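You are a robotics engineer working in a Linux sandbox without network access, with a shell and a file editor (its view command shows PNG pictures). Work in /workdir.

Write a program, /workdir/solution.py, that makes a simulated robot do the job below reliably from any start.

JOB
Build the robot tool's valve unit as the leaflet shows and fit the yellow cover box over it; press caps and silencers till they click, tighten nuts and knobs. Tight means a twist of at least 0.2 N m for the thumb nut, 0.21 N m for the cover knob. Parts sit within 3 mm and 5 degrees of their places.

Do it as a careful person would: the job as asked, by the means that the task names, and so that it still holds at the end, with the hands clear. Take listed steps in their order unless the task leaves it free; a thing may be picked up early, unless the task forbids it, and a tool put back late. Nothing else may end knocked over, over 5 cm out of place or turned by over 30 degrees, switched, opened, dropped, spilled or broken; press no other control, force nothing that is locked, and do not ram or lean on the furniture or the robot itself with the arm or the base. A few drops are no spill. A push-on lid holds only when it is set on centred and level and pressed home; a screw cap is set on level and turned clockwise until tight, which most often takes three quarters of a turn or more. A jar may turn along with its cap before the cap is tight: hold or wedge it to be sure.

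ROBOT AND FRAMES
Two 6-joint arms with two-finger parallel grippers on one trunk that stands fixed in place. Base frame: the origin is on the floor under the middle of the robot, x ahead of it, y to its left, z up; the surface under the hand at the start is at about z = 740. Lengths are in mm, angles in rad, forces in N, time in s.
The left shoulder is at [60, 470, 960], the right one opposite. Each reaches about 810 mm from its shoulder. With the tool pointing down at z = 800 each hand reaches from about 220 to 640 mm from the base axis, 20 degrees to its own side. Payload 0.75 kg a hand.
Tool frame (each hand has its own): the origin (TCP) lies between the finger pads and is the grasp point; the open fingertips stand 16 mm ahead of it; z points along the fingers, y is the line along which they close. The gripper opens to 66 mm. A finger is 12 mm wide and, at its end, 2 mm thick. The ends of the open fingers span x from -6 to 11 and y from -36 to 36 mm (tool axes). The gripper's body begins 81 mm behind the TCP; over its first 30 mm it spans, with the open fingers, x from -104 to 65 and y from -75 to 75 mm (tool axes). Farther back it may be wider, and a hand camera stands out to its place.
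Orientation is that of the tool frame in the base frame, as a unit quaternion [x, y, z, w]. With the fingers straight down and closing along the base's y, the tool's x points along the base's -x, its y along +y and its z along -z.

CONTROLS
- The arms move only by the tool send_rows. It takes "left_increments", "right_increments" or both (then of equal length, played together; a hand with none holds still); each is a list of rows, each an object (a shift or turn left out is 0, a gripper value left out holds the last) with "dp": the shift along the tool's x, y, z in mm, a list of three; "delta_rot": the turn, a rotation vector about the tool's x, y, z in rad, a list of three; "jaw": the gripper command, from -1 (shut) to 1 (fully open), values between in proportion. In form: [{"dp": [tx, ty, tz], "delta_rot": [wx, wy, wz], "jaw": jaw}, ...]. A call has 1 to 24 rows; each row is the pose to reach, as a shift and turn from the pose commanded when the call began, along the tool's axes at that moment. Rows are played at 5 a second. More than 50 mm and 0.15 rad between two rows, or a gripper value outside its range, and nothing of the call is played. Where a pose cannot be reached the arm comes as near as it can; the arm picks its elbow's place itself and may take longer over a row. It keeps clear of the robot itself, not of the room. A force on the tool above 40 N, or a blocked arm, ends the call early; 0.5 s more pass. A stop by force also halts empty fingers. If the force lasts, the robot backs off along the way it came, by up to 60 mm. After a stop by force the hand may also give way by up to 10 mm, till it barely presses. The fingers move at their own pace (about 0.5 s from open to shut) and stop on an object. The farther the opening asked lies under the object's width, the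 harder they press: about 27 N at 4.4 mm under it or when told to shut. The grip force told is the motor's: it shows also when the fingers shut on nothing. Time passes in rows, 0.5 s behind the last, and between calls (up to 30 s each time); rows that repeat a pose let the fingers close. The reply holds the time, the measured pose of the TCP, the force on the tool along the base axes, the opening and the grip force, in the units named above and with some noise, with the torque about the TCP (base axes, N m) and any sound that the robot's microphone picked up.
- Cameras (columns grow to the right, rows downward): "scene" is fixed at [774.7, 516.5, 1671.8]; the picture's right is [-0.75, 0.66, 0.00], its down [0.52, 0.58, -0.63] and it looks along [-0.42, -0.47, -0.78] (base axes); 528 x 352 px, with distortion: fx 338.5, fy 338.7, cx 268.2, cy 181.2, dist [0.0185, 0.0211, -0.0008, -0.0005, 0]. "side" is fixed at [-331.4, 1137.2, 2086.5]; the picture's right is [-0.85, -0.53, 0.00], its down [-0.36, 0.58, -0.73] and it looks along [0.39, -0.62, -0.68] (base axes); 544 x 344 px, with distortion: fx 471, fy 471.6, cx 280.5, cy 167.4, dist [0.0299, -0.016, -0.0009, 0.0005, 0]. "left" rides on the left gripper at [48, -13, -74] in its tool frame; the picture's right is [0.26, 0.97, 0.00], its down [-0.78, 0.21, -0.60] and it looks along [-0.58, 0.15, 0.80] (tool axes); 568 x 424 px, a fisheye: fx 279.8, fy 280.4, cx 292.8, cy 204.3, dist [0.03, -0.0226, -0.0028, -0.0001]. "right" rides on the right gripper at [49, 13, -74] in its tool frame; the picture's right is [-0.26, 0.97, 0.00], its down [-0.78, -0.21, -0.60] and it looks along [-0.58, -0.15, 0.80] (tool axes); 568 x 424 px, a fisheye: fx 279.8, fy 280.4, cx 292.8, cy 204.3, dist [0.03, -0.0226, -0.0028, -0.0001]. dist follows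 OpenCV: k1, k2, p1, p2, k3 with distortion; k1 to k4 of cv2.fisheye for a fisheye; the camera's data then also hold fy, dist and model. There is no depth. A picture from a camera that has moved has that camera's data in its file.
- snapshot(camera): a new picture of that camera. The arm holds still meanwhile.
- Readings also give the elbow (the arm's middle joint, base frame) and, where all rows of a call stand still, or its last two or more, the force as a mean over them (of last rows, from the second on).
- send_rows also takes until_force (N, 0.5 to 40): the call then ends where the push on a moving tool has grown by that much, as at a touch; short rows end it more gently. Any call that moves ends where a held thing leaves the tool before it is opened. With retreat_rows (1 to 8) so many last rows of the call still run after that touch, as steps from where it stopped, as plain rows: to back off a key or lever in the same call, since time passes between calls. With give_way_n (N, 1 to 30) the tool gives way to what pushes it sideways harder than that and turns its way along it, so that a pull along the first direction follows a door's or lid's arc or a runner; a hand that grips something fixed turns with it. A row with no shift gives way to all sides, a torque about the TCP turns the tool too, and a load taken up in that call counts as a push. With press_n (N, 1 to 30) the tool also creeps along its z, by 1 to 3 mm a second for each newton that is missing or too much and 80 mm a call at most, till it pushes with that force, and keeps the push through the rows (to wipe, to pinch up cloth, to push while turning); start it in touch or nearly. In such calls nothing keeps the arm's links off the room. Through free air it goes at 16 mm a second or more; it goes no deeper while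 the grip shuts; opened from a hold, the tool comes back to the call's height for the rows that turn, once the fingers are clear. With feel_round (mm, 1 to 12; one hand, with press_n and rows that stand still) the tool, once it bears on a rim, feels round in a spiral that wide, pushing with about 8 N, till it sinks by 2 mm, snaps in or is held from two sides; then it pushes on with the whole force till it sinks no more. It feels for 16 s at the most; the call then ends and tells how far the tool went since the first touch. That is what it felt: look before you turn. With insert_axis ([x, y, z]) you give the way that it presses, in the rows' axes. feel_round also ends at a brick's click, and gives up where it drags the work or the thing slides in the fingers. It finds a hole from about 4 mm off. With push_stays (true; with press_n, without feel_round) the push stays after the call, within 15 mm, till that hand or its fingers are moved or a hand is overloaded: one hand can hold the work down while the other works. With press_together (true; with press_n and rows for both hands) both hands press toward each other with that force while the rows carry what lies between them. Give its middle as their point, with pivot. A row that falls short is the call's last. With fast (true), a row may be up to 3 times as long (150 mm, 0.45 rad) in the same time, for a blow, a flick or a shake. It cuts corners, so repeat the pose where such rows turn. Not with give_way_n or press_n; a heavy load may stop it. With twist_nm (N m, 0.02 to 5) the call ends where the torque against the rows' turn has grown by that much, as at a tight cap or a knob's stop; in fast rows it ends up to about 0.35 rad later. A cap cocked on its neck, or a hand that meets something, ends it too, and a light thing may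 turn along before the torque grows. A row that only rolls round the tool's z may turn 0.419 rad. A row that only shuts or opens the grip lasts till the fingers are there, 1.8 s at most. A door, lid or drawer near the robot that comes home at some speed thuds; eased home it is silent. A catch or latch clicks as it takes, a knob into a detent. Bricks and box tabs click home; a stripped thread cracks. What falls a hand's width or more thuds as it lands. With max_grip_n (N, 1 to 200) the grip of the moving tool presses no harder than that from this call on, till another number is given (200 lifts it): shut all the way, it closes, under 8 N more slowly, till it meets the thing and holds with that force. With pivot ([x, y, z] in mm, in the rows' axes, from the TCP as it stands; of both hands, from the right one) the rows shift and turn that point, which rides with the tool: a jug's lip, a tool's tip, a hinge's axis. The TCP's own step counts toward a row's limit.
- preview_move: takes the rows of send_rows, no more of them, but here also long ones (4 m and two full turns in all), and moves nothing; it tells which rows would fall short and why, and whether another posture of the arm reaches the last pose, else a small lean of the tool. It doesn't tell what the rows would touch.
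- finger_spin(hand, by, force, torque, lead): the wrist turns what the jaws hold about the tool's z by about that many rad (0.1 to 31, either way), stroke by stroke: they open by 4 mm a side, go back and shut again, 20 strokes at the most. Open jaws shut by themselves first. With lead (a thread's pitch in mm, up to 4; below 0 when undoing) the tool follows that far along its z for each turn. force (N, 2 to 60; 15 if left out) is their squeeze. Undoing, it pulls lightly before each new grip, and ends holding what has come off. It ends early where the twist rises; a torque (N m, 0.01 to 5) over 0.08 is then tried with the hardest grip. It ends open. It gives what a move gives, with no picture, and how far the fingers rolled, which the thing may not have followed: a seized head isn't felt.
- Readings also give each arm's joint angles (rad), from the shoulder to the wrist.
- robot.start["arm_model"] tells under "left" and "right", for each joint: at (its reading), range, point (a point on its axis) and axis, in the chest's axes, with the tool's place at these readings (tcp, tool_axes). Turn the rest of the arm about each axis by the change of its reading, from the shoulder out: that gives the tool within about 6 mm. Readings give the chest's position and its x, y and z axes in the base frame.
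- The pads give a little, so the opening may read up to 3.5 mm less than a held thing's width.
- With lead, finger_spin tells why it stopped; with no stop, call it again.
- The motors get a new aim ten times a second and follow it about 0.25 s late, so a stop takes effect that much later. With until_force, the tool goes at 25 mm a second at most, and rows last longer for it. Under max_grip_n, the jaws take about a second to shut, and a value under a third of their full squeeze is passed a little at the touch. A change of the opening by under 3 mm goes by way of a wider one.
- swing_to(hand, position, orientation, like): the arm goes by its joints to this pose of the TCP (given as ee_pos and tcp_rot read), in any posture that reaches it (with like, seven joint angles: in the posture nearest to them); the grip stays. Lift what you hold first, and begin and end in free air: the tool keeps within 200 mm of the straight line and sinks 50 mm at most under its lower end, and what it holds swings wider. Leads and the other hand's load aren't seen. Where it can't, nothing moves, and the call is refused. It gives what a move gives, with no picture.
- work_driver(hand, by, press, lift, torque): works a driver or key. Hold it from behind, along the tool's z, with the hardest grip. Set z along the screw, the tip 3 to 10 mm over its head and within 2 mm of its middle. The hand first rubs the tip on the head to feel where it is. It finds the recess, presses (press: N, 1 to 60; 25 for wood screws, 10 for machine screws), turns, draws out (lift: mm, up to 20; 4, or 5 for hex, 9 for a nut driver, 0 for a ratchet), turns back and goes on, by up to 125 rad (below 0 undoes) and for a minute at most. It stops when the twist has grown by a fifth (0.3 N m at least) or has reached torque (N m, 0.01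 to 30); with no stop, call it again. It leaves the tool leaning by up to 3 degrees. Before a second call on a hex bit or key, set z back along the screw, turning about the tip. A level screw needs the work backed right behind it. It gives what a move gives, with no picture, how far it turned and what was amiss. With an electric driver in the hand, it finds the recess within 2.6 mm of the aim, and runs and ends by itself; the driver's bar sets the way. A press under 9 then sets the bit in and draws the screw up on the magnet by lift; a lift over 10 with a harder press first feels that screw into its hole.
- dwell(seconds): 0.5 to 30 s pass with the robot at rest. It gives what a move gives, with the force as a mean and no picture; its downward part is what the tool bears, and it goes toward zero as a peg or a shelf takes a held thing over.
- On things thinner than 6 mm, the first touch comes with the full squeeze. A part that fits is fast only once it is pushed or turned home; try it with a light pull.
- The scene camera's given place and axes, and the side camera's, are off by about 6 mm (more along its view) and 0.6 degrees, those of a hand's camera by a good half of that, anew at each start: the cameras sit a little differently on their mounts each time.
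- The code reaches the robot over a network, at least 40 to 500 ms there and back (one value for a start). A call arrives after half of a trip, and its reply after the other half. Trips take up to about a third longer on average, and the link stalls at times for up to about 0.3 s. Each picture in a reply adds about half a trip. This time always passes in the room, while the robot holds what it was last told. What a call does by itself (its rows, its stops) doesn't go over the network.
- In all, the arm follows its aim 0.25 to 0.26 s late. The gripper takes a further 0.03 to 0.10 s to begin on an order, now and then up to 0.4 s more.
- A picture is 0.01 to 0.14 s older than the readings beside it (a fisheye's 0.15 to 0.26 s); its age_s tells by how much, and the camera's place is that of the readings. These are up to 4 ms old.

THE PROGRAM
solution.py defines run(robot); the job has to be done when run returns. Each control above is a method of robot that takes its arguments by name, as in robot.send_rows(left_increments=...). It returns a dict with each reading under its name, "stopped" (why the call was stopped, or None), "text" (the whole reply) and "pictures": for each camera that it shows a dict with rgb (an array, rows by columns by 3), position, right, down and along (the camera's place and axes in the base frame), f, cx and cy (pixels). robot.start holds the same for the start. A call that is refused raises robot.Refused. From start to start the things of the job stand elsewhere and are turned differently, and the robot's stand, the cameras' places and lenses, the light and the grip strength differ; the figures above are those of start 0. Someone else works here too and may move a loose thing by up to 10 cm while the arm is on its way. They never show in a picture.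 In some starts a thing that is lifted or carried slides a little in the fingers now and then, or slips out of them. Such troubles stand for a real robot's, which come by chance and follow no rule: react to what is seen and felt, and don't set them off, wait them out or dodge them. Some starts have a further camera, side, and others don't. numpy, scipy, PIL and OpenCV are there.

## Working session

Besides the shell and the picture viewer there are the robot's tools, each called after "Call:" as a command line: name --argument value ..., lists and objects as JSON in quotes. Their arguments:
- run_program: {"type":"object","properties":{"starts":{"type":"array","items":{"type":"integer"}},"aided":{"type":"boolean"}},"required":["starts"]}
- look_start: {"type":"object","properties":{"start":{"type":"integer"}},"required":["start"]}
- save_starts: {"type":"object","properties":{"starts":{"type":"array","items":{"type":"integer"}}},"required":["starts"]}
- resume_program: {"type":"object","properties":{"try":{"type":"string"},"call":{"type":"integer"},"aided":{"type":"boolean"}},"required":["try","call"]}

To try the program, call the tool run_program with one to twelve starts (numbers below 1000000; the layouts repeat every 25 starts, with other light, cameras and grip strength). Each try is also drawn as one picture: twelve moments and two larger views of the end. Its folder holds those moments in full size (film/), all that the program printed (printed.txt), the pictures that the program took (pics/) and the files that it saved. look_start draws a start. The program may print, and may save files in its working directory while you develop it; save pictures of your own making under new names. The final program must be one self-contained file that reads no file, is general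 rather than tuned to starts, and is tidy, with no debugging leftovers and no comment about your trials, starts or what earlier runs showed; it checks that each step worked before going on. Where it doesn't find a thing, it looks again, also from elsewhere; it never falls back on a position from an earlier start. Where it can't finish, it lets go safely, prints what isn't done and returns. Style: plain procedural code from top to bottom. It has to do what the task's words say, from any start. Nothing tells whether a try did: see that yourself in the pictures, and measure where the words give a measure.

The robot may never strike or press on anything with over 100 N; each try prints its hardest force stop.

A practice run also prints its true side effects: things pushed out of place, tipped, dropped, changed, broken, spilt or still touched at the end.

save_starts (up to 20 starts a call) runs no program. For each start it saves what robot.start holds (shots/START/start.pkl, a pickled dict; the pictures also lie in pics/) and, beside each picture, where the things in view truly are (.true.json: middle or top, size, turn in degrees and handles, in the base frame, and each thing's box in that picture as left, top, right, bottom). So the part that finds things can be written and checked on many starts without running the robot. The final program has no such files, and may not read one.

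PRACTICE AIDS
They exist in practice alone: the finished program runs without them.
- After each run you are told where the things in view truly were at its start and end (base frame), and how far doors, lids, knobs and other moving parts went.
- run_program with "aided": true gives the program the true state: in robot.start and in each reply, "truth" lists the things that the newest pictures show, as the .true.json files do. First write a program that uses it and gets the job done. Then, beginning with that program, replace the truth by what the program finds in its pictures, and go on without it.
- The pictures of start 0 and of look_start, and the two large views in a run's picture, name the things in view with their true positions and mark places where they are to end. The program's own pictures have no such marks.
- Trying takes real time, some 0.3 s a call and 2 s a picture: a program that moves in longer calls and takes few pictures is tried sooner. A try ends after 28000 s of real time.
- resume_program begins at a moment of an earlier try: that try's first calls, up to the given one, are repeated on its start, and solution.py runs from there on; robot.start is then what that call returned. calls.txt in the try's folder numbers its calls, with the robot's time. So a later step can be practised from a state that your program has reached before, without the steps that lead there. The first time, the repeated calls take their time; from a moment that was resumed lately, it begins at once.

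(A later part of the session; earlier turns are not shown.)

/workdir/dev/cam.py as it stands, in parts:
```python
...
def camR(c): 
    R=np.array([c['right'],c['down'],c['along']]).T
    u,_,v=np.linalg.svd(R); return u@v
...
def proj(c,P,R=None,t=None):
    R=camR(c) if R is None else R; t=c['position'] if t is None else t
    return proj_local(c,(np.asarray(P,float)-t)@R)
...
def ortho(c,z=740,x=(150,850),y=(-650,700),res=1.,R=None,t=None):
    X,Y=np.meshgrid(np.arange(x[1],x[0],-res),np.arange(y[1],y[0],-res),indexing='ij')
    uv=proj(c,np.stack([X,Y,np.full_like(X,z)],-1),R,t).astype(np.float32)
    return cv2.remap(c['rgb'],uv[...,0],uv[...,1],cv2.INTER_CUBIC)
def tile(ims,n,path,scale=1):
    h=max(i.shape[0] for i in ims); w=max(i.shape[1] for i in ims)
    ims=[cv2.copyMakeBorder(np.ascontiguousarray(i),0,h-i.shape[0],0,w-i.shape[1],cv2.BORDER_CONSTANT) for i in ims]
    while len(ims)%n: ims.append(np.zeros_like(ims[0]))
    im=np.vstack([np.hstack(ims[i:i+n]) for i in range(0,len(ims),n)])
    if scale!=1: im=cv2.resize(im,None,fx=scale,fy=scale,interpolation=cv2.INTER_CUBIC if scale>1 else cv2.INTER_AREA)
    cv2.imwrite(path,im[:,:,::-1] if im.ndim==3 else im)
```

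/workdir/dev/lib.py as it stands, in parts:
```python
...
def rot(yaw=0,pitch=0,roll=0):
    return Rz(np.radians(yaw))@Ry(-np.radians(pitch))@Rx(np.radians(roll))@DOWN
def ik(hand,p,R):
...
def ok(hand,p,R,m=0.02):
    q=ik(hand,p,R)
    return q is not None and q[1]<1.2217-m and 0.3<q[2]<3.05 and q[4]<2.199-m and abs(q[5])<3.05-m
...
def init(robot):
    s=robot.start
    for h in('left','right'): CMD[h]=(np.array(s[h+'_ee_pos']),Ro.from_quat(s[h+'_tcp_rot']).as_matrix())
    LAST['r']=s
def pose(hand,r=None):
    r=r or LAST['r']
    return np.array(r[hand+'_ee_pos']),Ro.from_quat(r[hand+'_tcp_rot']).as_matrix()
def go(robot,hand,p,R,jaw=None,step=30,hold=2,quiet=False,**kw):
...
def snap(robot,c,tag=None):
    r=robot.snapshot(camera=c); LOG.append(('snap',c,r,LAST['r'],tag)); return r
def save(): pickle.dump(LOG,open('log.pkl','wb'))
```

View /workdir/tmp/a.png

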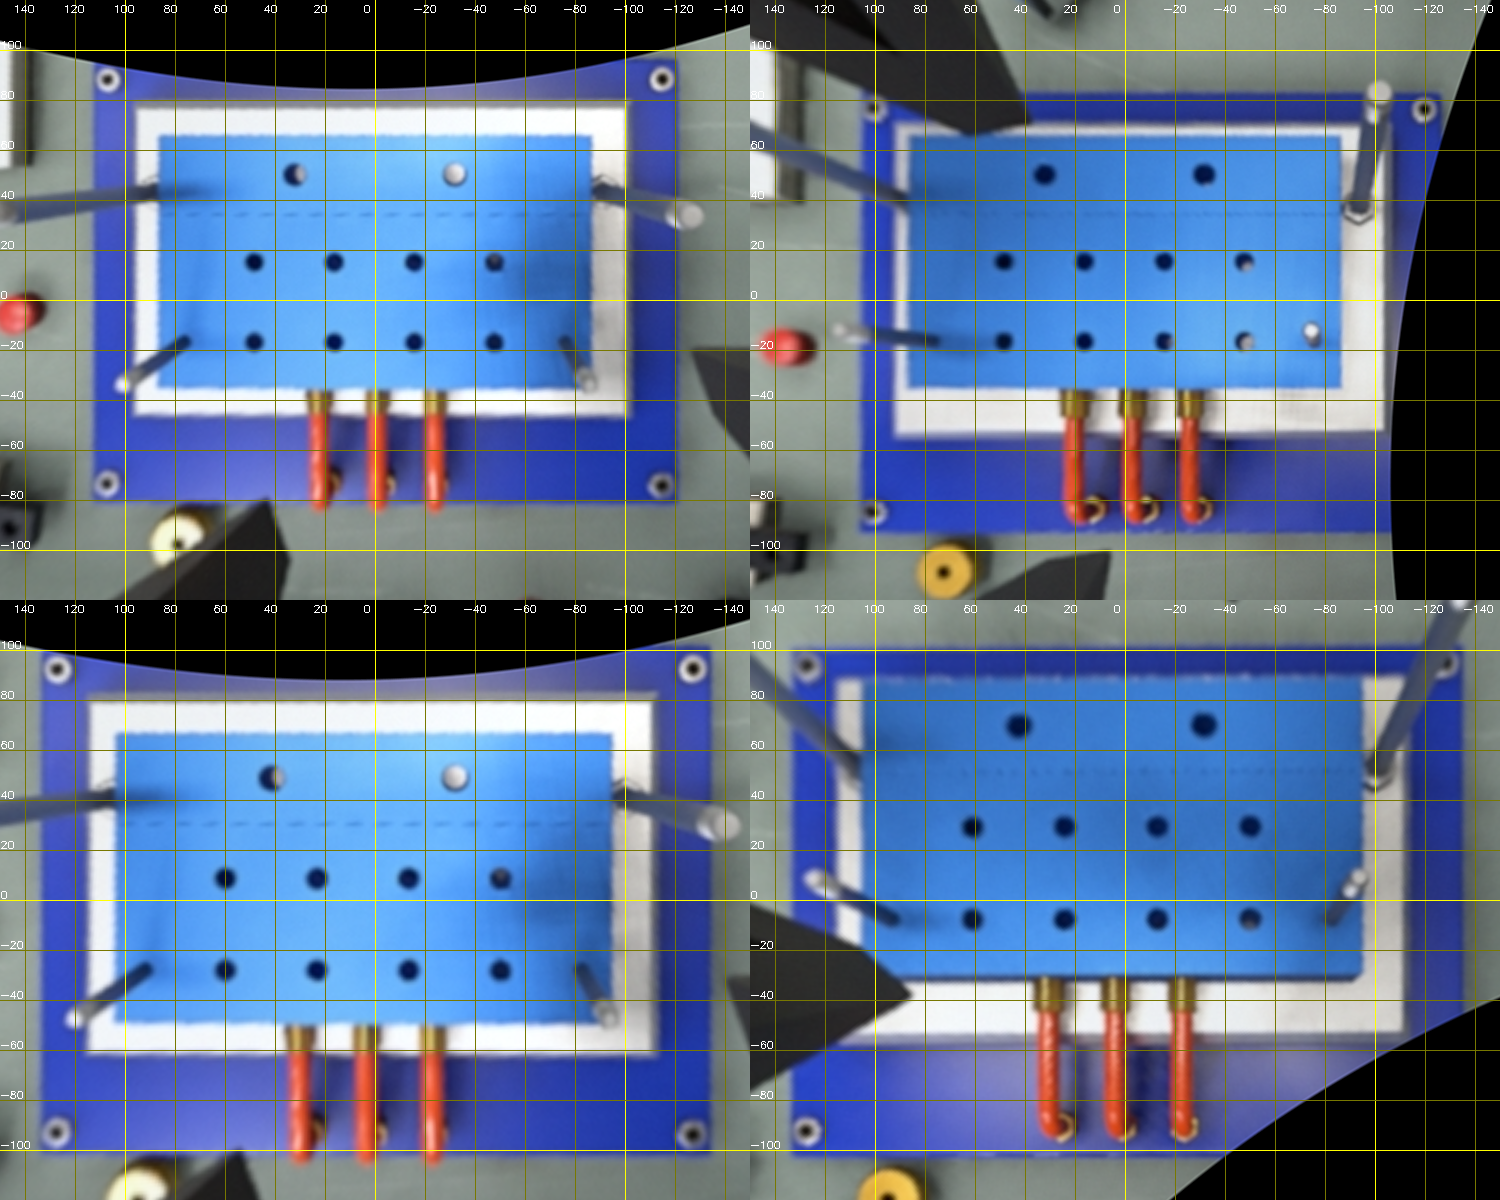

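```bash
cd /workdir; cat > solution.py <<'E'
import sys; sys.path.insert(0,'/workdir/dev')
from lib import *
from cam import *
def aim(hand,tgt,yaw,pitch,dist,off=0.3):
    R=rot(yaw,pitch)
    cam=np.array([48,-13 if hand=='left' else 13,-74.])
    d=np.array([-0.58+off,0.15 if hand=='left' else -0.15,0.8+off*.5]); d/=np.linalg.norm(d)
    return np.array(tgt)-R@(cam+d*dist),R
def run(robot):
    t0=time.time(); print('begin',t0%10000)
    init(robot)
    im=ortho(robot.start['pictures']['scene'],755,(200,650),(-400,400),4.).astype(int)
    m=(im[...,2]>1.5*im[...,0])&(im[...,2]>60)
    i,j=np.nonzero(m); F=np.array([650-4*np.median(i),400-4*np.median(j),780]); print(F)
    rng=np.random.default_rng(int(abs(F[1])))
    go(robot,'right',[330,-400,1050],rot(0),step=45)
    for h,sg in(('left',1),('right',-1)):
        for p,y in (([250,sg*480,1000],0),([480,sg*480,1000],0),([500,sg*250,1000],-sg*10),([260,sg*220,1000],-sg*10)):
            go(robot,h,p,rot(y),step=45); snap(robot,h,'survey')
        if h=='left':
            for j in (0.3,-0.4,-1,1): go(robot,h,*CMD[h],jaw=j,hold=5); snap(robot,h,'jaw')
        n=0
        while n<8:
            yaw=-sg*rng.uniform(-30,150); pitch=rng.uniform(-10,35)
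            p,R=aim(h,F+rng.normal(0,25,3)*[1,1,0],yaw,pitch,rng.uniform(220,400),rng.uniform(0,.35))
            if not ok(h,p,R,0.1) or p[2]<930 or abs(ik(h,p,R)[5])>2.2: continue
            go(robot,h,p,R,step=45,hold=3); snap(robot,h,'fix'); n+=1
        go(robot,h,[330,sg*400,1050],rot(0),step=45)
    save(); print('took',time.time()-t0)
E
```

```text
(no output)
```

Call:
run_program --starts '[3,7,13,17]' --aided true

```text
start 3: the program ran to its end; ended at 96 s after 59 calls; force stops 0; side effects: none; picture: runs/006_start3/film.png
truly, at the start (base frame, mm): air valve middle [433.0, 296.0, 760.0], turned -169.0 degrees; solenoid coil middle [758.0, 259.0, 752.0], turned 19.0 degrees; air valve middle [619.0, 220.0, 751.0], turned -69.0 degrees; solenoid coil middle [406.0, 268.0, 752.0], turned 13.0 degrees; air valve middle [301.0, 433.0, 774.0], turned 130.0 degrees; solenoid coil middle [584.0, 40.0, 752.0], turned 64.0 degrees; blanking block middle [425.0, 191.0, 758.0], turned -30.0 degrees; clamp bar middle [335.0, 287.0, 756.0], turned -81.0 degrees; yellow cover middle [407.0, -297.0, 815.0], turned 176.0 degrees; coil cap middle [427.0, 395.0, 746.0], turned 16.0 degrees; coil cap middle [243.0, 313.0, 746.0], turned -106.0 degrees; coil cap middle [259.0, 13.0, 746.0], turned -99.0 degrees; thumb nut middle [252.0, -116.0, 747.0], turned 107.0 degrees; exhaust silencer middle [614.0, -48.0, 759.0], turned -122.0 degrees; cover knob middle [512.0, -176.0, 749.0], turned -58.0 degrees; thumb nut middle [618.0, -97.0, 747.0], turned 88.0 degrees
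truly, at the end (base frame, mm): air valve middle [433.0, 296.0, 760.0], turned -169.0 degrees; solenoid coil middle [758.0, 259.0, 752.0], turned 19.0 degrees; air valve middle [619.0, 220.0, 751.0], turned -69.0 degrees; solenoid coil middle [406.0, 268.0, 752.0], turned 13.0 degrees; air valve middle [301.0, 433.0, 774.0], turned 130.0 degrees; solenoid coil middle [584.0, 40.0, 752.0], turned 64.0 degrees; blanking block middle [425.0, 191.0, 758.0], turned -30.0 degrees; clamp bar middle [335.0, 287.0, 756.0], turned -81.0 degrees; yellow cover middle [407.0, -297.0, 815.0], turned 176.0 degrees; coil cap middle [427.0, 395.0, 746.0], turned 16.0 degrees; coil cap middle [243.0, 313.0, 746.0], turned -106.0 degrees; coil cap middle [259.0, 13.0, 746.0], turned -99.0 degrees; thumb nut middle [252.0, -116.0, 747.0], turned 107.0 degrees; exhaust silencer middle [614.0, -48.0, 759.0], turned -122.0 degrees; cover knob middle [512.0, -176.0, 749.0], turned -58.0 degrees; thumb nut middle [618.0, -97.0, 747.0], turned 88.0 degrees

right [ 330. -400. 1050.] [328.9, -399.4, 1046.9] [10.0, 3.1, 4.5] 66.1 None []
left [ 250.  480. 1000.] [250.7, 477.4, 999.1] [7.3, 0.6, 4.6] 66.1 None []
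left [ 480.  480. 1000.] [476.7, 482.5, 1000.1] [-12.0, 0.1, -4.8] 66.1 None []
left [ 500.  250. 1000.] [499.8, 246.8, 1002.1] [-11.3, 5.6, -3.0] 66.1 None []
left [ 260.  220. 1000.] [259.4, 220.3, 999.4] [7.8, -8.6, 2.3] 66.1 None []
left [ 260.  220. 1000.] [259.1, 220.6, 999.5] [7.5, -9.0, 2.9] 42.6 None []
left [ 260.  220. 1000.] [259.0, 220.7, 999.4] [5.5, -7.7, 0.9] 20.0 None []
left [ 260.  220. 1000.] [258.9, 220.8, 999.4] [5.0, -6.3, 2.0] 0.1 None []
left [ 260.  220. 1000.] [258.8, 220.9, 999.4] [4.9, -6.8, 1.4] 66.1 None []
left [ 426.3  130.1 1017.8] [426.1, 131.4, 1018.2] [-14.3, 10.2, -6.3] 66.1 None []
left [333.5 -31.5 951.5] [334.9, -31.4, 950.0] [-3.9, 7.4, -0.9] 66.1 None []
left [ 268.7  -12.5 1051.2] [269.3, -16.7, 1040.1] [4.2, -11.2, 0.7] 66.1 None []
left [458.2  61.6 957. ] [459.1, 61.3, 957.9] [-15.3, 17.5, -5.5] 66.1 None []
left [346.5 -20.2 937.2] [346.0, -18.1, 928.0] [-0.5, 0.6, -3.3] 66.1 None []
left [353.3  21.  954.7] [354.5, 21.7, 944.5] [10.5, -18.2, 0.4] 66.1 None []
left [301.6  40.2 953.6] [303.9, 40.3, 944.6] [8.0, -16.9, 0.7] 66.1 None []
left [334.8 -45.  969.6] [339.4, -47.2, 968.4] [-4.7, 9.6, -0.3] 66.1 None []
left [ 330.  400. 1050.] [333.5, 399.0, 1049.1] [10.4, -2.8, 3.2] 66.1 None []
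right [ 250. -480. 1000.] [247.9, -478.0, 999.1] [7.9, -0.1, 4.7] 66.1 None []
right [ 480. -480. 1000.] [474.2, -481.9, 996.3] [-12.8, 0.1, -4.0] 66.1 None []
right [ 500. -250. 1000.] [497.7, -247.5, 1000.2] [-13.8, -6.6, -5.0] 66.1 None []
right [ 260. -220. 1000.] [262.6, -219.2, 1000.6] [8.0, 8.4, 3.8] 66.1 None []
right [ 368.3 -120.1  936.3] [364.8, -123.6, 934.1] [-8.1, -7.1, 0.0] 66.1 None []
right [267.8   2.9 968.1] [267.3, 3.4, 969.2] [-3.5, -15.6, -3.0] 66.1 None []
right [ 477.2 -227.4  973. ] [475.0, -227.1, 972.9] [-14.2, -5.9, -3.3] 66.1 None []
right [ 427.9 -108.5 1000.8] [426.8, -107.6, 1000.4] [-14.9, -12.8, -7.0] 66.1 None []
right [364.5  15.  993. ] [363.7, 15.6, 994.5] [-8.7, -16.0, -5.0] 66.1 None []
right [ 382.8 -148.1 1030.8] [385.5, -145.5, 1025.4] [11.6, 9.6, 2.6] 66.1 None []
right [356.6 -26.3 931.1] [355.6, -26.2, 932.5] [-11.9, -20.0, -4.0] 66.1 None []
right [ 539.2 -191.6  949.3] [538.5, -191.2, 948.0] [12.1, 4.2, 5.4] 66.1 None []
right [ 330. -400. 1050.] [332.4, -399.2, 1047.0] [10.2, 2.5, 2.2] 66.1 None []
took 161.2310140132904

start 7: the program ran to its end; ended at 84 s after 59 calls; force stops 0; side effects: none; picture: runs/006_start7/film.png
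truly, at the start (base frame, mm): air valve middle [407.0, 348.0, 774.0], turned 102.0 degrees; solenoid coil middle [581.0, 140.0, 752.0], turned -65.0 degrees; air valve middle [350.0, 231.0, 774.0], turned -118.0 degrees; solenoid coil middle [582.0, 69.0, 752.0], turned -68.0 degrees; air valve middle [532.0, -111.0, 774.0], turned -158.0 degrees; solenoid coil middle [617.0, 197.0, 752.0], turned -161.0 degrees; blanking block middle [526.0, -230.0, 758.0], turned -105.0 degrees; clamp bar middle [249.0, 142.0, 756.0], turned -57.0 degrees; yellow cover middle [498.0, -534.0, 815.0], turned -95.0 degrees; coil cap middle [588.0, 255.0, 746.0], turned -80.0 degrees; coil cap middle [345.0, 393.0, 746.0], turned -108.0 degrees; coil cap middle [240.0, -235.0, 746.0], turned 166.0 degrees; thumb nut middle [367.0, -383.0, 747.0], turned 162.0 degrees; exhaust silencer middle [528.0, -15.0, 759.0], turned -16.0 degrees; cover knob middle [360.0, -330.0, 749.0], turned 11.0 degrees; thumb nut middle [428.0, -342.0, 747.0], turned -57.0 degrees
truly, at the end (base frame, mm): air valve middle [407.0, 348.0, 774.0], turned 102.0 degrees; solenoid coil middle [581.0, 140.0, 752.0], turned -65.0 degrees; air valve middle [350.0, 231.0, 774.0], turned -118.0 degrees; solenoid coil middle [582.0, 69.0, 752.0], turned -68.0 degrees; air valve middle [532.0, -111.0, 774.0], turned -158.0 degrees; solenoid coil middle [617.0, 197.0, 752.0], turned -161.0 degrees; blanking block middle [526.0, -230.0, 758.0], turned -105.0 degrees; clamp bar middle [249.0, 142.0, 756.0], turned -57.0 degrees; yellow cover middle [498.0, -534.0, 815.0], turned -95.0 degrees; coil cap middle [588.0, 255.0, 746.0], turned -80.0 degrees; coil cap middle [345.0, 393.0, 746.0], turned -108.0 degrees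; coil cap middle [240.0, -235.0, 746.0], turned 166.0 degrees; thumb nut middle [367.0, -383.0, 747.0], turned 162.0 degrees; exhaust silencer middle [528.0, -15.0, 759.0], turned -16.0 degrees; cover knob middle [360.0, -330.0, 749.0], turned 11.0 degrees; thumb nut middle [428.0, -342.0, 747.0], turned -57.0 degrees
 [ 330. -400. 1050.] [330.6, -399.8, 1051.2] [9.9, 2.7, 3.7] 66.0 None []
left [ 250.  480. 1000.] [250.8, 482.6, 1001.0] [7.7, 1.9, 1.4] 66.1 None []
left [ 480.  480. 1000.] [481.2, 482.0, 1000.8] [-11.8, 0.1, -4.0] 66.1 None []
left [ 500.  250. 1000.] [497.3, 254.3, 1000.9] [-14.4, 7.9, -4.6] 66.1 None []
left [ 260.  220. 1000.] [263.4, 220.4, 994.0] [7.8, -8.9, 2.3] 66.1 None []
left [ 260.  220. 1000.] [263.4, 220.4, 993.8] [7.0, -8.5, 1.8] 42.8 None []
left [ 260.  220. 1000.] [263.3, 220.6, 993.9] [3.3, -3.3, -1.5] 20.2 None []
left [ 260.  220. 1000.] [263.3, 220.5, 993.8] [7.2, -8.7, 0.9] 0.1 None []
left [ 260.  220. 1000.] [262.4, 221.1, 993.9] [6.8, -7.3, 0.1] 65.5 None []
left [206.   31.1 975.1] [205.2, 38.0, 969.1] [-2.8, 9.3, -0.3] 65.5 None []
left [ 190.  -100.9  965.4] [193.0, -97.2, 955.9] [-1.1, 20.0, -3.3] 65.5 None []
left [367.7  13.9 972.9] [365.9, 15.4, 967.9] [-10.0, 10.2, -2.1] 65.5 None []
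left [ 215.4  -67.  1001.8] [215.0, -65.1, 994.0] [-3.0, 17.4, -4.5] 65.5 None []
left [277.1 -60.9 958.4] [280.0, -57.6, 950.6] [1.3, -2.8, 2.3] 65.5 None []
left [360.4 -23.6 953.8] [361.7, -19.6, 944.3] [-9.0, 13.9, -1.5] 65.5 None []
left [ 171.9 -104.2  955.3] [171.3, -100.0, 944.8] [-0.4, 21.8, -2.8] 65.5 None []
left [ 301.1  -21.9 1028.4] [301.8, -20.4, 1022.3] [-9.1, 17.6, -5.9] 65.5 None []
left [ 330.  400. 1050.] [330.2, 399.4, 1047.1] [9.1, -2.8, 2.7] 65.5 None []
right [ 250. -480. 1000.] [251.8, -480.4, 999.4] [7.6, -0.1, 4.3] 66.0 None []
right [ 480. -480. 1000.] [477.8, -481.3, 999.9] [-9.7, 0.3, -3.6] 66.0 None []
right [ 500. -250. 1000.] [499.0, -247.4, 999.7] [-15.1, -7.8, -3.7] 66.0 None []
right [ 260. -220. 1000.] [262.0, -220.2, 996.2] [8.0, 7.6, 2.4] 66.0 None []
right [ 465.9 -333.6  966.5] [465.1, -331.7, 966.2] [-12.6, -1.8, -1.8] 66.0 None []
right [ 457.2 -258.1  951.1] [456.6, -256.9, 951.3] [1.9, 0.8, 1.7] 66.0 None []
right [ 250.6 -188.5  936.5] [252.0, -188.5, 933.3] [5.6, 7.4, -0.8] 66.0 None []
right [ 328.6 -168.2  944.6] [324.1, -171.0, 941.0] [-5.6, -6.3, 0.9] 66.0 None []
right [ 487.1 -240.9 1015.1] [485.6, -240.0, 1014.9] [-16.8, -5.3, -5.7] 66.0 None []
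right [ 517.3 -297.5  976.2] [519.8, -297.5, 966.0] [20.2, 5.9, 1.7] 66.0 None []
right [ 339.5 -184.6  991. ] [343.0, -184.3, 987.4] [9.8, 7.9, 2.4] 66.0 None []
right [255.1 -43.4 971.9] [254.5, -46.5, 971.1] [-3.1, -12.1, -4.2] 66.0 None []
right [ 330. -400. 1050.] [328.6, -400.1, 1047.6] [0.8, 1.2, -5.6] 66.0 None []
took 152.43416380882263

start 13: the program ran to its end; ended at 81 s after 59 calls; force stops 0; side effects: none; picture: runs/006_start13/film.png
truly, at the start (base frame, mm): air valve middle [692.0, 478.0, 774.0], turned 8.0 degrees; solenoid coil middle [450.0, 456.0, 752.0], turned 101.0 degrees; air valve middle [643.0, 140.0, 774.0], turned 104.0 degrees; solenoid coil middle [452.0, 381.0, 752.0], turned 28.0 degrees; air valve middle [289.0, 236.0, 774.0], turned 11.0 degrees; solenoid coil middle [316.0, 153.0, 752.0], turned -173.0 degrees; blanking block middle [658.0, 284.0, 758.0], turned 146.0 degrees; clamp bar middle [341.0, 383.0, 756.0], turned -90.0 degrees; yellow cover middle [494.0, -295.0, 815.0], turned -176.0 degrees; coil cap middle [389.0, 443.0, 746.0], turned -73.0 degrees; coil cap middle [302.0, 295.0, 746.0], turned -100.0 degrees; coil cap middle [648.0, 412.0, 746.0], turned 72.0 degrees; thumb nut middle [371.0, -77.0, 747.0], turned -154.0 degrees; exhaust silencer middle [663.0, 221.0, 759.0], turned -137.0 degrees; cover knob middle [619.0, -77.0, 749.0], turned 142.0 degrees; thumb nut middle [486.0, -164.0, 747.0], turned -70.0 degrees
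truly, at the end (base frame, mm): air valve middle [692.0, 478.0, 774.0], turned 8.0 degrees; solenoid coil middle [450.0, 456.0, 752.0], turned 101.0 degrees; air valve middle [643.0, 140.0, 774.0], turned 104.0 degrees; solenoid coil middle [452.0, 381.0, 752.0], turned 28.0 degrees; air valve middle [289.0, 236.0, 774.0], turned 11.0 degrees; solenoid coil middle [316.0, 153.0, 752.0], turned -173.0 degrees; blanking block middle [658.0, 284.0, 758.0], turned 146.0 degrees; clamp bar middle [341.0, 383.0, 756.0], turned -90.0 degrees; yellow cover middle [494.0, -295.0, 815.0], turned -176.0 degrees; coil cap middle [389.0, 443.0, 746.0], turned -73.0 degrees; coil cap middle [302.0, 295.0, 746.0], turned -100.0 degrees; coil cap middle [648.0, 412.0, 746.0], turned 72.0 degrees; thumb nut middle [371.0, -77.0, 747.0], turned -154.0 degrees; exhaust silencer middle [663.0, 221.0, 759.0], turned -137.0 degrees; cover knob middle [619.0, -77.0, 749.0], turned 142.0 degrees; thumb nut middle [486.0, -164.0, 747.0], turned -70.0 degrees
 1050.] [325.8, -399.6, 1048.2] [10.5, 4.3, 4.9] 66.0 None []
left [ 250.  480. 1000.] [251.1, 480.4, 993.7] [7.8, -0.5, 4.2] 66.0 None []
left [ 480.  480. 1000.] [479.0, 480.4, 1001.2] [-12.8, -0.4, -4.5] 66.0 None []
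left [ 500.  250. 1000.] [501.3, 248.0, 997.6] [-16.3, 7.8, -5.8] 66.0 None []
left [ 260.  220. 1000.] [260.9, 217.3, 994.4] [7.8, -9.6, 2.8] 66.0 None []
left [ 260.  220. 1000.] [260.8, 217.4, 994.5] [5.1, -6.7, -1.1] 43.0 None []
left [ 260.  220. 1000.] [260.7, 217.5, 994.6] [5.5, -6.4, 0.4] 20.0 None []
left [ 260.  220. 1000.] [260.6, 217.6, 994.5] [5.1, -6.5, 1.3] 0.2 None []
left [ 260.  220. 1000.] [260.5, 217.8, 994.5] [5.8, -6.9, 2.8] 65.6 None []
left [511.8 258.5 996.4] [510.2, 259.9, 995.5] [-17.9, 5.2, -5.4] 65.6 None []
left [ 343.4  197.5 1009.9] [345.1, 197.6, 1005.3] [8.6, -7.3, 2.2] 65.6 None []
left [403.9  95.3 977.5] [401.9, 95.2, 978.6] [-9.9, 11.9, -3.5] 65.6 None []
left [441.9  65.4 970.8] [438.1, 65.3, 969.5] [-13.2, 16.3, -4.8] 65.6 None []
left [455.6 227.6 967.5] [457.3, 227.2, 958.6] [15.1, -10.3, 0.2] 65.6 None []
left [ 474.5  287.8 1008.9] [477.0, 290.1, 1001.3] [11.2, -2.5, -0.1] 65.6 None []
left [492.  296.6 972.8] [491.0, 300.9, 972.5] [-13.3, 3.0, -1.2] 65.6 None []
left [ 422.8  169.  1073.4] [422.6, 170.4, 1074.5] [-11.5, 10.6, -8.4] 65.6 None []
left [ 330.  400. 1050.] [333.4, 397.5, 1049.1] [9.8, -3.0, 2.6] 65.6 None []
right [ 250. -480. 1000.] [247.5, -479.3, 999.1] [7.2, 1.1, 4.8] 66.0 None []
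right [ 480. -480. 1000.] [476.0, -480.1, 998.4] [-13.1, 0.5, -4.5] 66.0 None []
right [ 500. -250. 1000.] [496.4, -249.7, 1003.0] [-15.8, -8.0, -6.3] 66.0 None []
right [ 260. -220. 1000.] [262.2, -217.4, 999.1] [6.9, 9.3, 3.5] 66.0 None []
right [ 426.2   -9.8 1026.7] [426.3, -10.0, 1028.2] [-17.1, -18.3, -9.6] 66.0 None []
right [410.5 -84.5 948.5] [412.8, -84.2, 939.1] [14.2, 11.6, -0.2] 66.0 None []
right [ 3.350e+02 -5.000e-01  9.503e+02] [331.8, -2.3, 950.9] [-7.2, -13.5, -3.5] 66.0 None []
right [370.   82.7 942.8] [368.2, 80.4, 944.5] [-12.3, -25.0, -5.6] 66.0 None []
right [399.5 -85.4 944.1] [402.1, -84.7, 937.4] [11.8, 10.9, -0.5] 66.0 None []
right [ 439.1  -99.6 1010.4] [435.8, -98.2, 1014.3] [-14.2, -10.7, -5.6] 66.0 None []
right [377.5  16.2 943.8] [377.0, 17.3, 949.3] [-1.3, -2.3, 2.9] 66.0 None []
right [ 465.7 -134.1  981.6] [465.4, -137.7, 980.5] [-14.7, -11.0, -5.2] 66.0 None []
right [ 330. -400. 1050.] [331.3, -397.9, 1046.9] [10.3, 2.5, 2.1] 66.0 None []
took 145.95115637779236

start 17: the program ran to its end; ended at 93 s after 59 calls; force stops 0; side effects: none; picture: runs/006_start17/film.png
truly, at the start (base frame, mm): air valve middle [416.0, 409.0, 774.0], turned 61.0 degrees; solenoid coil middle [355.0, 504.0, 752.0], turned 12.0 degrees; air valve middle [632.0, 258.0, 774.0], turned 16.0 degrees; solenoid coil middle [745.0, 238.0, 752.0], turned 118.0 degrees; air valve middle [475.0, 176.0, 751.0], turned -134.0 degrees; solenoid coil middle [421.0, 255.0, 752.0], turned -162.0 degrees; blanking block middle [276.0, 56.0, 758.0], turned -77.0 degrees; clamp bar middle [254.0, 257.0, 756.0], turned -72.0 degrees; yellow cover middle [419.0, -424.0, 815.0], turned 55.0 degrees; coil cap middle [351.0, 295.0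, 746.0], turned 154.0 degrees; coil cap middle [635.0, 452.0, 746.0], turned -147.0 degrees; coil cap middle [601.0, 171.0, 746.0], turned 48.0 degrees; thumb nut middle [612.0, -137.0, 747.0], turned 39.0 degrees; exhaust silencer middle [480.0, 422.0, 764.0], turned -17.0 degrees; cover knob middle [383.0, -170.0, 749.0], turned -108.0 degrees; thumb nut middle [593.0, -14.0, 747.0], turned 105.0 degrees
truly, at the end (base frame, mm): air valve middle [416.0, 409.0, 774.0], turned 61.0 degrees; solenoid coil middle [355.0, 504.0, 752.0], turned 12.0 degrees; air valve middle [632.0, 258.0, 774.0], turned 16.0 degrees; solenoid coil middle [745.0, 238.0, 752.0], turned 118.0 degrees; air valve middle [475.0, 176.0, 751.0], turned -134.0 degrees; solenoid coil middle [421.0, 255.0, 752.0], turned -162.0 degrees; blanking block middle [276.0, 56.0, 758.0], turned -77.0 degrees; clamp bar middle [254.0, 257.0, 756.0], turned -72.0 degrees; yellow cover middle [419.0, -424.0, 815.0], turned 55.0 degrees; coil cap middle [351.0, 295.0, 746.0], turned 154.0 degrees; coil cap middle [635.0, 452.0, 746.0], turned -147.0 degrees; coil cap middle [601.0, 171.0, 746.0], turned 48.0 degrees; thumb nut middle [612.0, -137.0, 747.0], turned 39.0 degrees; exhaust silencer middle [480.0, 422.0, 764.0], turned -17.0 degrees; cover knob middle [383.0, -170.0, 749.0], turned -108.0 degrees; thumb nut middle [593.0, -14.0, 747.0], turned 105.0 degrees
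 780.]
right [ 330. -400. 1050.] [330.0, -397.6, 1048.9] [9.3, 1.9, 3.9] 65.9 None []
left [ 250.  480. 1000.] [248.1, 479.6, 1000.2] [8.0, -0.1, 4.7] 65.9 None []
left [ 480.  480. 1000.] [478.6, 481.0, 997.6] [-13.9, 0.0, -4.5] 65.9 None []
left [ 500.  250. 1000.] [498.5, 251.3, 1000.0] [-7.9, 2.9, -1.5] 65.9 None []
left [ 260.  220. 1000.] [264.5, 218.6, 999.1] [8.1, -9.5, 3.3] 65.9 None []
left [ 260.  220. 1000.] [264.3, 218.9, 999.0] [6.8, -8.5, 2.6] 43.0 None []
left [ 260.  220. 1000.] [264.1, 219.1, 998.9] [7.0, -8.6, 2.9] 20.0 None []
left [ 260.  220. 1000.] [263.8, 219.2, 998.7] [7.1, -10.2, 1.9] 0.0 None []
left [ 260.  220. 1000.] [263.8, 219.3, 998.7] [3.7, -5.9, 0.8] 65.9 None []
left [ 399.1  103.1 1054.2] [399.8, 102.9, 1054.5] [-14.5, 15.1, -9.5] 65.9 None []
left [406.5 205.8 959.9] [407.3, 206.7, 953.2] [13.9, -8.1, 0.7] 65.9 None []
left [416.1 111.1 949.2] [413.7, 112.6, 950.4] [-13.5, 13.8, -3.8] 65.9 None []
left [382.6 163.9 978. ] [384.1, 164.5, 972.2] [13.6, -9.3, 1.7] 65.9 None []
left [288.5  50.4 960.2] [288.2, 53.0, 958.3] [-5.3, 12.5, -2.4] 65.9 None []
left [373.9 133.1 964.9] [371.8, 134.5, 964.4] [-9.9, 9.2, -3.7] 65.9 None []
left [371.  144.9 934.6] [370.6, 142.5, 940.1] [2.1, -1.5, 5.0] 65.9 None []
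left [ 393.   182.4 1015.9] [394.9, 180.9, 1011.2] [11.9, -6.9, 1.5] 65.9 None []
left [ 330.  400. 1050.] [328.8, 398.0, 1044.6] [-0.9, -0.4, -7.5] 65.9 None []
right [ 250. -480. 1000.] [250.8, -476.5, 999.2] [7.2, 0.4, 3.8] 65.9 None []
right [ 480. -480. 1000.] [478.1, -479.0, 997.5] [-9.6, 1.0, -3.2] 65.9 None []
right [ 500. -250. 1000.] [498.5, -249.5, 1000.5] [-14.5, -6.7, -4.7] 65.9 None []
right [ 260. -220. 1000.] [259.9, -220.1, 999.8] [6.9, 9.3, 1.7] 65.9 None []
right [387.1 -76.4 944.1] [385.2, -76.9, 945.8] [-2.3, -4.5, 1.1] 65.9 None []
right [ 506.9 -192.2  980.5] [508.7, -192.9, 982.2] [-19.3, -5.9, -4.1] 65.9 None []
right [371.3 -30.9 987.3] [369.8, -30.7, 988.3] [-11.7, -16.9, -6.3] 65.9 None []
right [ 517.  -167.7 1006.6] [515.9, -167.9, 1007.4] [-8.1, -6.9, -2.7] 65.9 None []
right [296.4 -62.3 942. ] [297.3, -62.2, 935.8] [5.4, 10.6, -2.4] 65.9 None []
right [426.4 -56.1 977.9] [425.1, -55.4, 980.2] [-16.0, -17.5, -5.7] 65.9 None []
right [254.8 -52.  951.8] [256.9, -50.6, 947.8] [3.7, 11.9, -2.9] 65.9 None []
right [ 413.9 -126.   984. ] [410.8, -126.7, 985.0] [-10.8, -10.8, -3.6] 65.9 None []
right [ 330. -400. 1050.] [331.3, -398.1, 1048.8] [9.4, 2.6, 1.9] 65.9 None []
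took 156.4605255126953
```

```bash
cd /workdir; ls runs; grep -h "begin\|took" runs/*/printed.txt
```

```text
003_start4
004_start0
005_start0
006_start13
006_start17
006_start3
006_start7
begin 7910.369983434677
took 145.95115637779236
begin 7912.147295475006
took 156.4605255126953
begin 7914.298108816147
took 161.2310140132904
begin 7910.725654840469
took 152.43416380882263
```

```bash
cd /workdir; cat >> dev/cam.py <<'E'
def load(run):
    import pickle,glob
    L=pickle.load(open(glob.glob(f'/workdir/runs/{run}/log.pkl')[0],'rb'))
    out=[]
    for l in L:
        if l[0]=='snap':
            c=l[2]['pictures'][l[1]]; c['hand']=l[1]; c['read']=l[3]; c['tag']=l[4]; c['truth']=l[2].get('truth'); out.append(c)
    return out
E
python3 - <<'E'
import sys; sys.path.insert(0,'/workdir/dev')
from cam import *
A=load('006_start3');B=load('006_start17')
tile([c['rgb'][::-1,::-1] for c in A[:7]+[A[8]]+B[:4]],3,'tmp/a.png')
E
```

```text
(no output)
```

View /workdir/tmp/a.png

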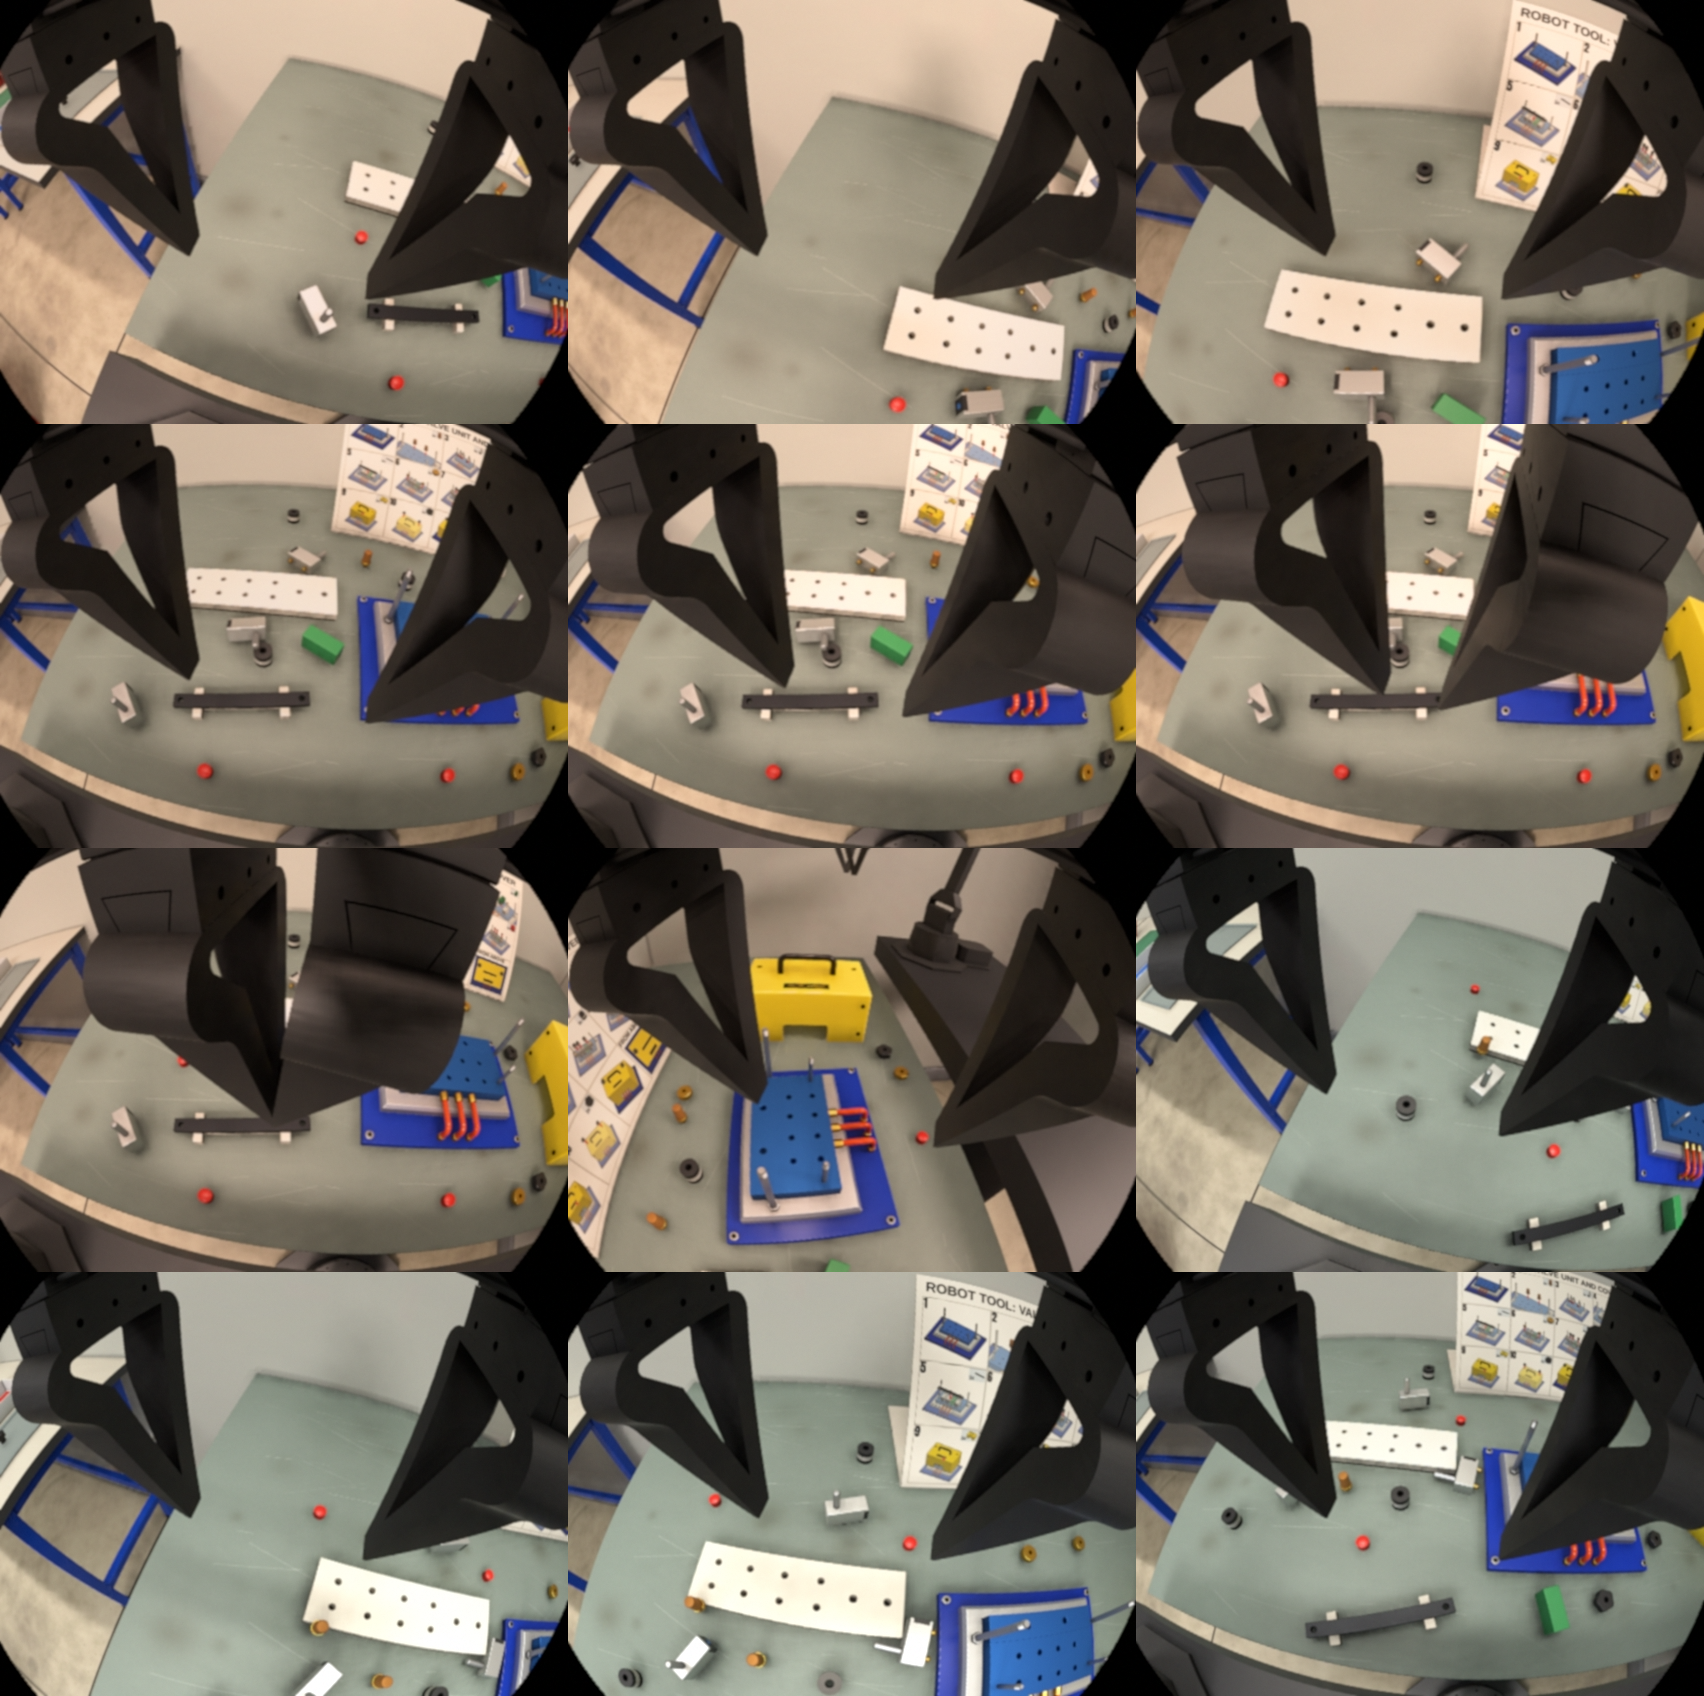

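```bash
cd /workdir; python3 - <<'E'
import sys; sys.path.insert(0,'/workdir/dev')
from cam import *
from lib import *
B=load('006_start13')
ims=[]
for k in (2,4,5,6):
    c=B[k]; im=(255*(c['rgb']/255.)**0.55).astype(np.uint8)
    im=cv2.resize(im,None,fx=1.5,fy=1.5,interpolation=cv2.INTER_CUBIC)
    p,R=pose('left',c['read']); w=c['read']['left_width']
    print(w,R.T@(c['position']-p),(R.T@camR(c)).round(4).T.tolist())
    for s in(-1,1):
        for q in ([-6,s*w/2,16],[6,s*w/2,16],[0,s*w/2,0]):
            u=proj(c,p+R@q); cv2.drawMarker(im,tuple(int(x*1.5+.5) for x in u),(255,0,0),0,5)
    for x in range(0,568,50): cv2.putText(im,str(x),(int(x*1.5),630),0,.4,(255,255,0)); cv2.line(im,(int(x*1.5),625),(int(x*1.5),636),(255,255,0))
    for y in range(0,424,50): cv2.putText(im,str(y),(0,int(y*1.5)),0,.4,(255,255,0)); cv2.line(im,(0,int(y*1.5)),(10,int(y*1.5)),(255,255,0))
    ims.append(im)
c=B[-1];p,R=pose('right',c['read']);print(R.T@(c['position']-p),(R.T@camR(c)).round(4).T.tolist())
tile(ims,2,'tmp/a.png')
E
```

```text
66.0 [ 49.37321277 -11.93845537 -74.38561114] [[0.2555, 0.9668, 0.0001], [-0.7756, 0.205, -0.597], [-0.5772, 0.1525, 0.8022]]
43.0 [ 49.22553064 -11.45106048 -74.39415533] [[0.2551, 0.9669, 0.0004], [-0.7757, 0.2049, -0.5969], [-0.5772, 0.152, 0.8023]]
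20.0 [ 49.22553064 -11.45106048 -74.39415533] [[0.2551, 0.9669, 0.0006], [-0.7756, 0.205, -0.597], [-0.5774, 0.1518, 0.8022]]
0.2 [ 49.22553064 -11.45106048 -74.39415533] [[0.2552, 0.9669, 0.001], [-0.7754, 0.2053, -0.5971], [-0.5776, 0.1516, 0.8021]]
[ 47.64977384  11.6616362  -74.48654438] [[-0.2573, 0.9663, 0.001], [-0.776, -0.206, -0.5962], [-0.5759, -0.1542, 0.8028]]
```

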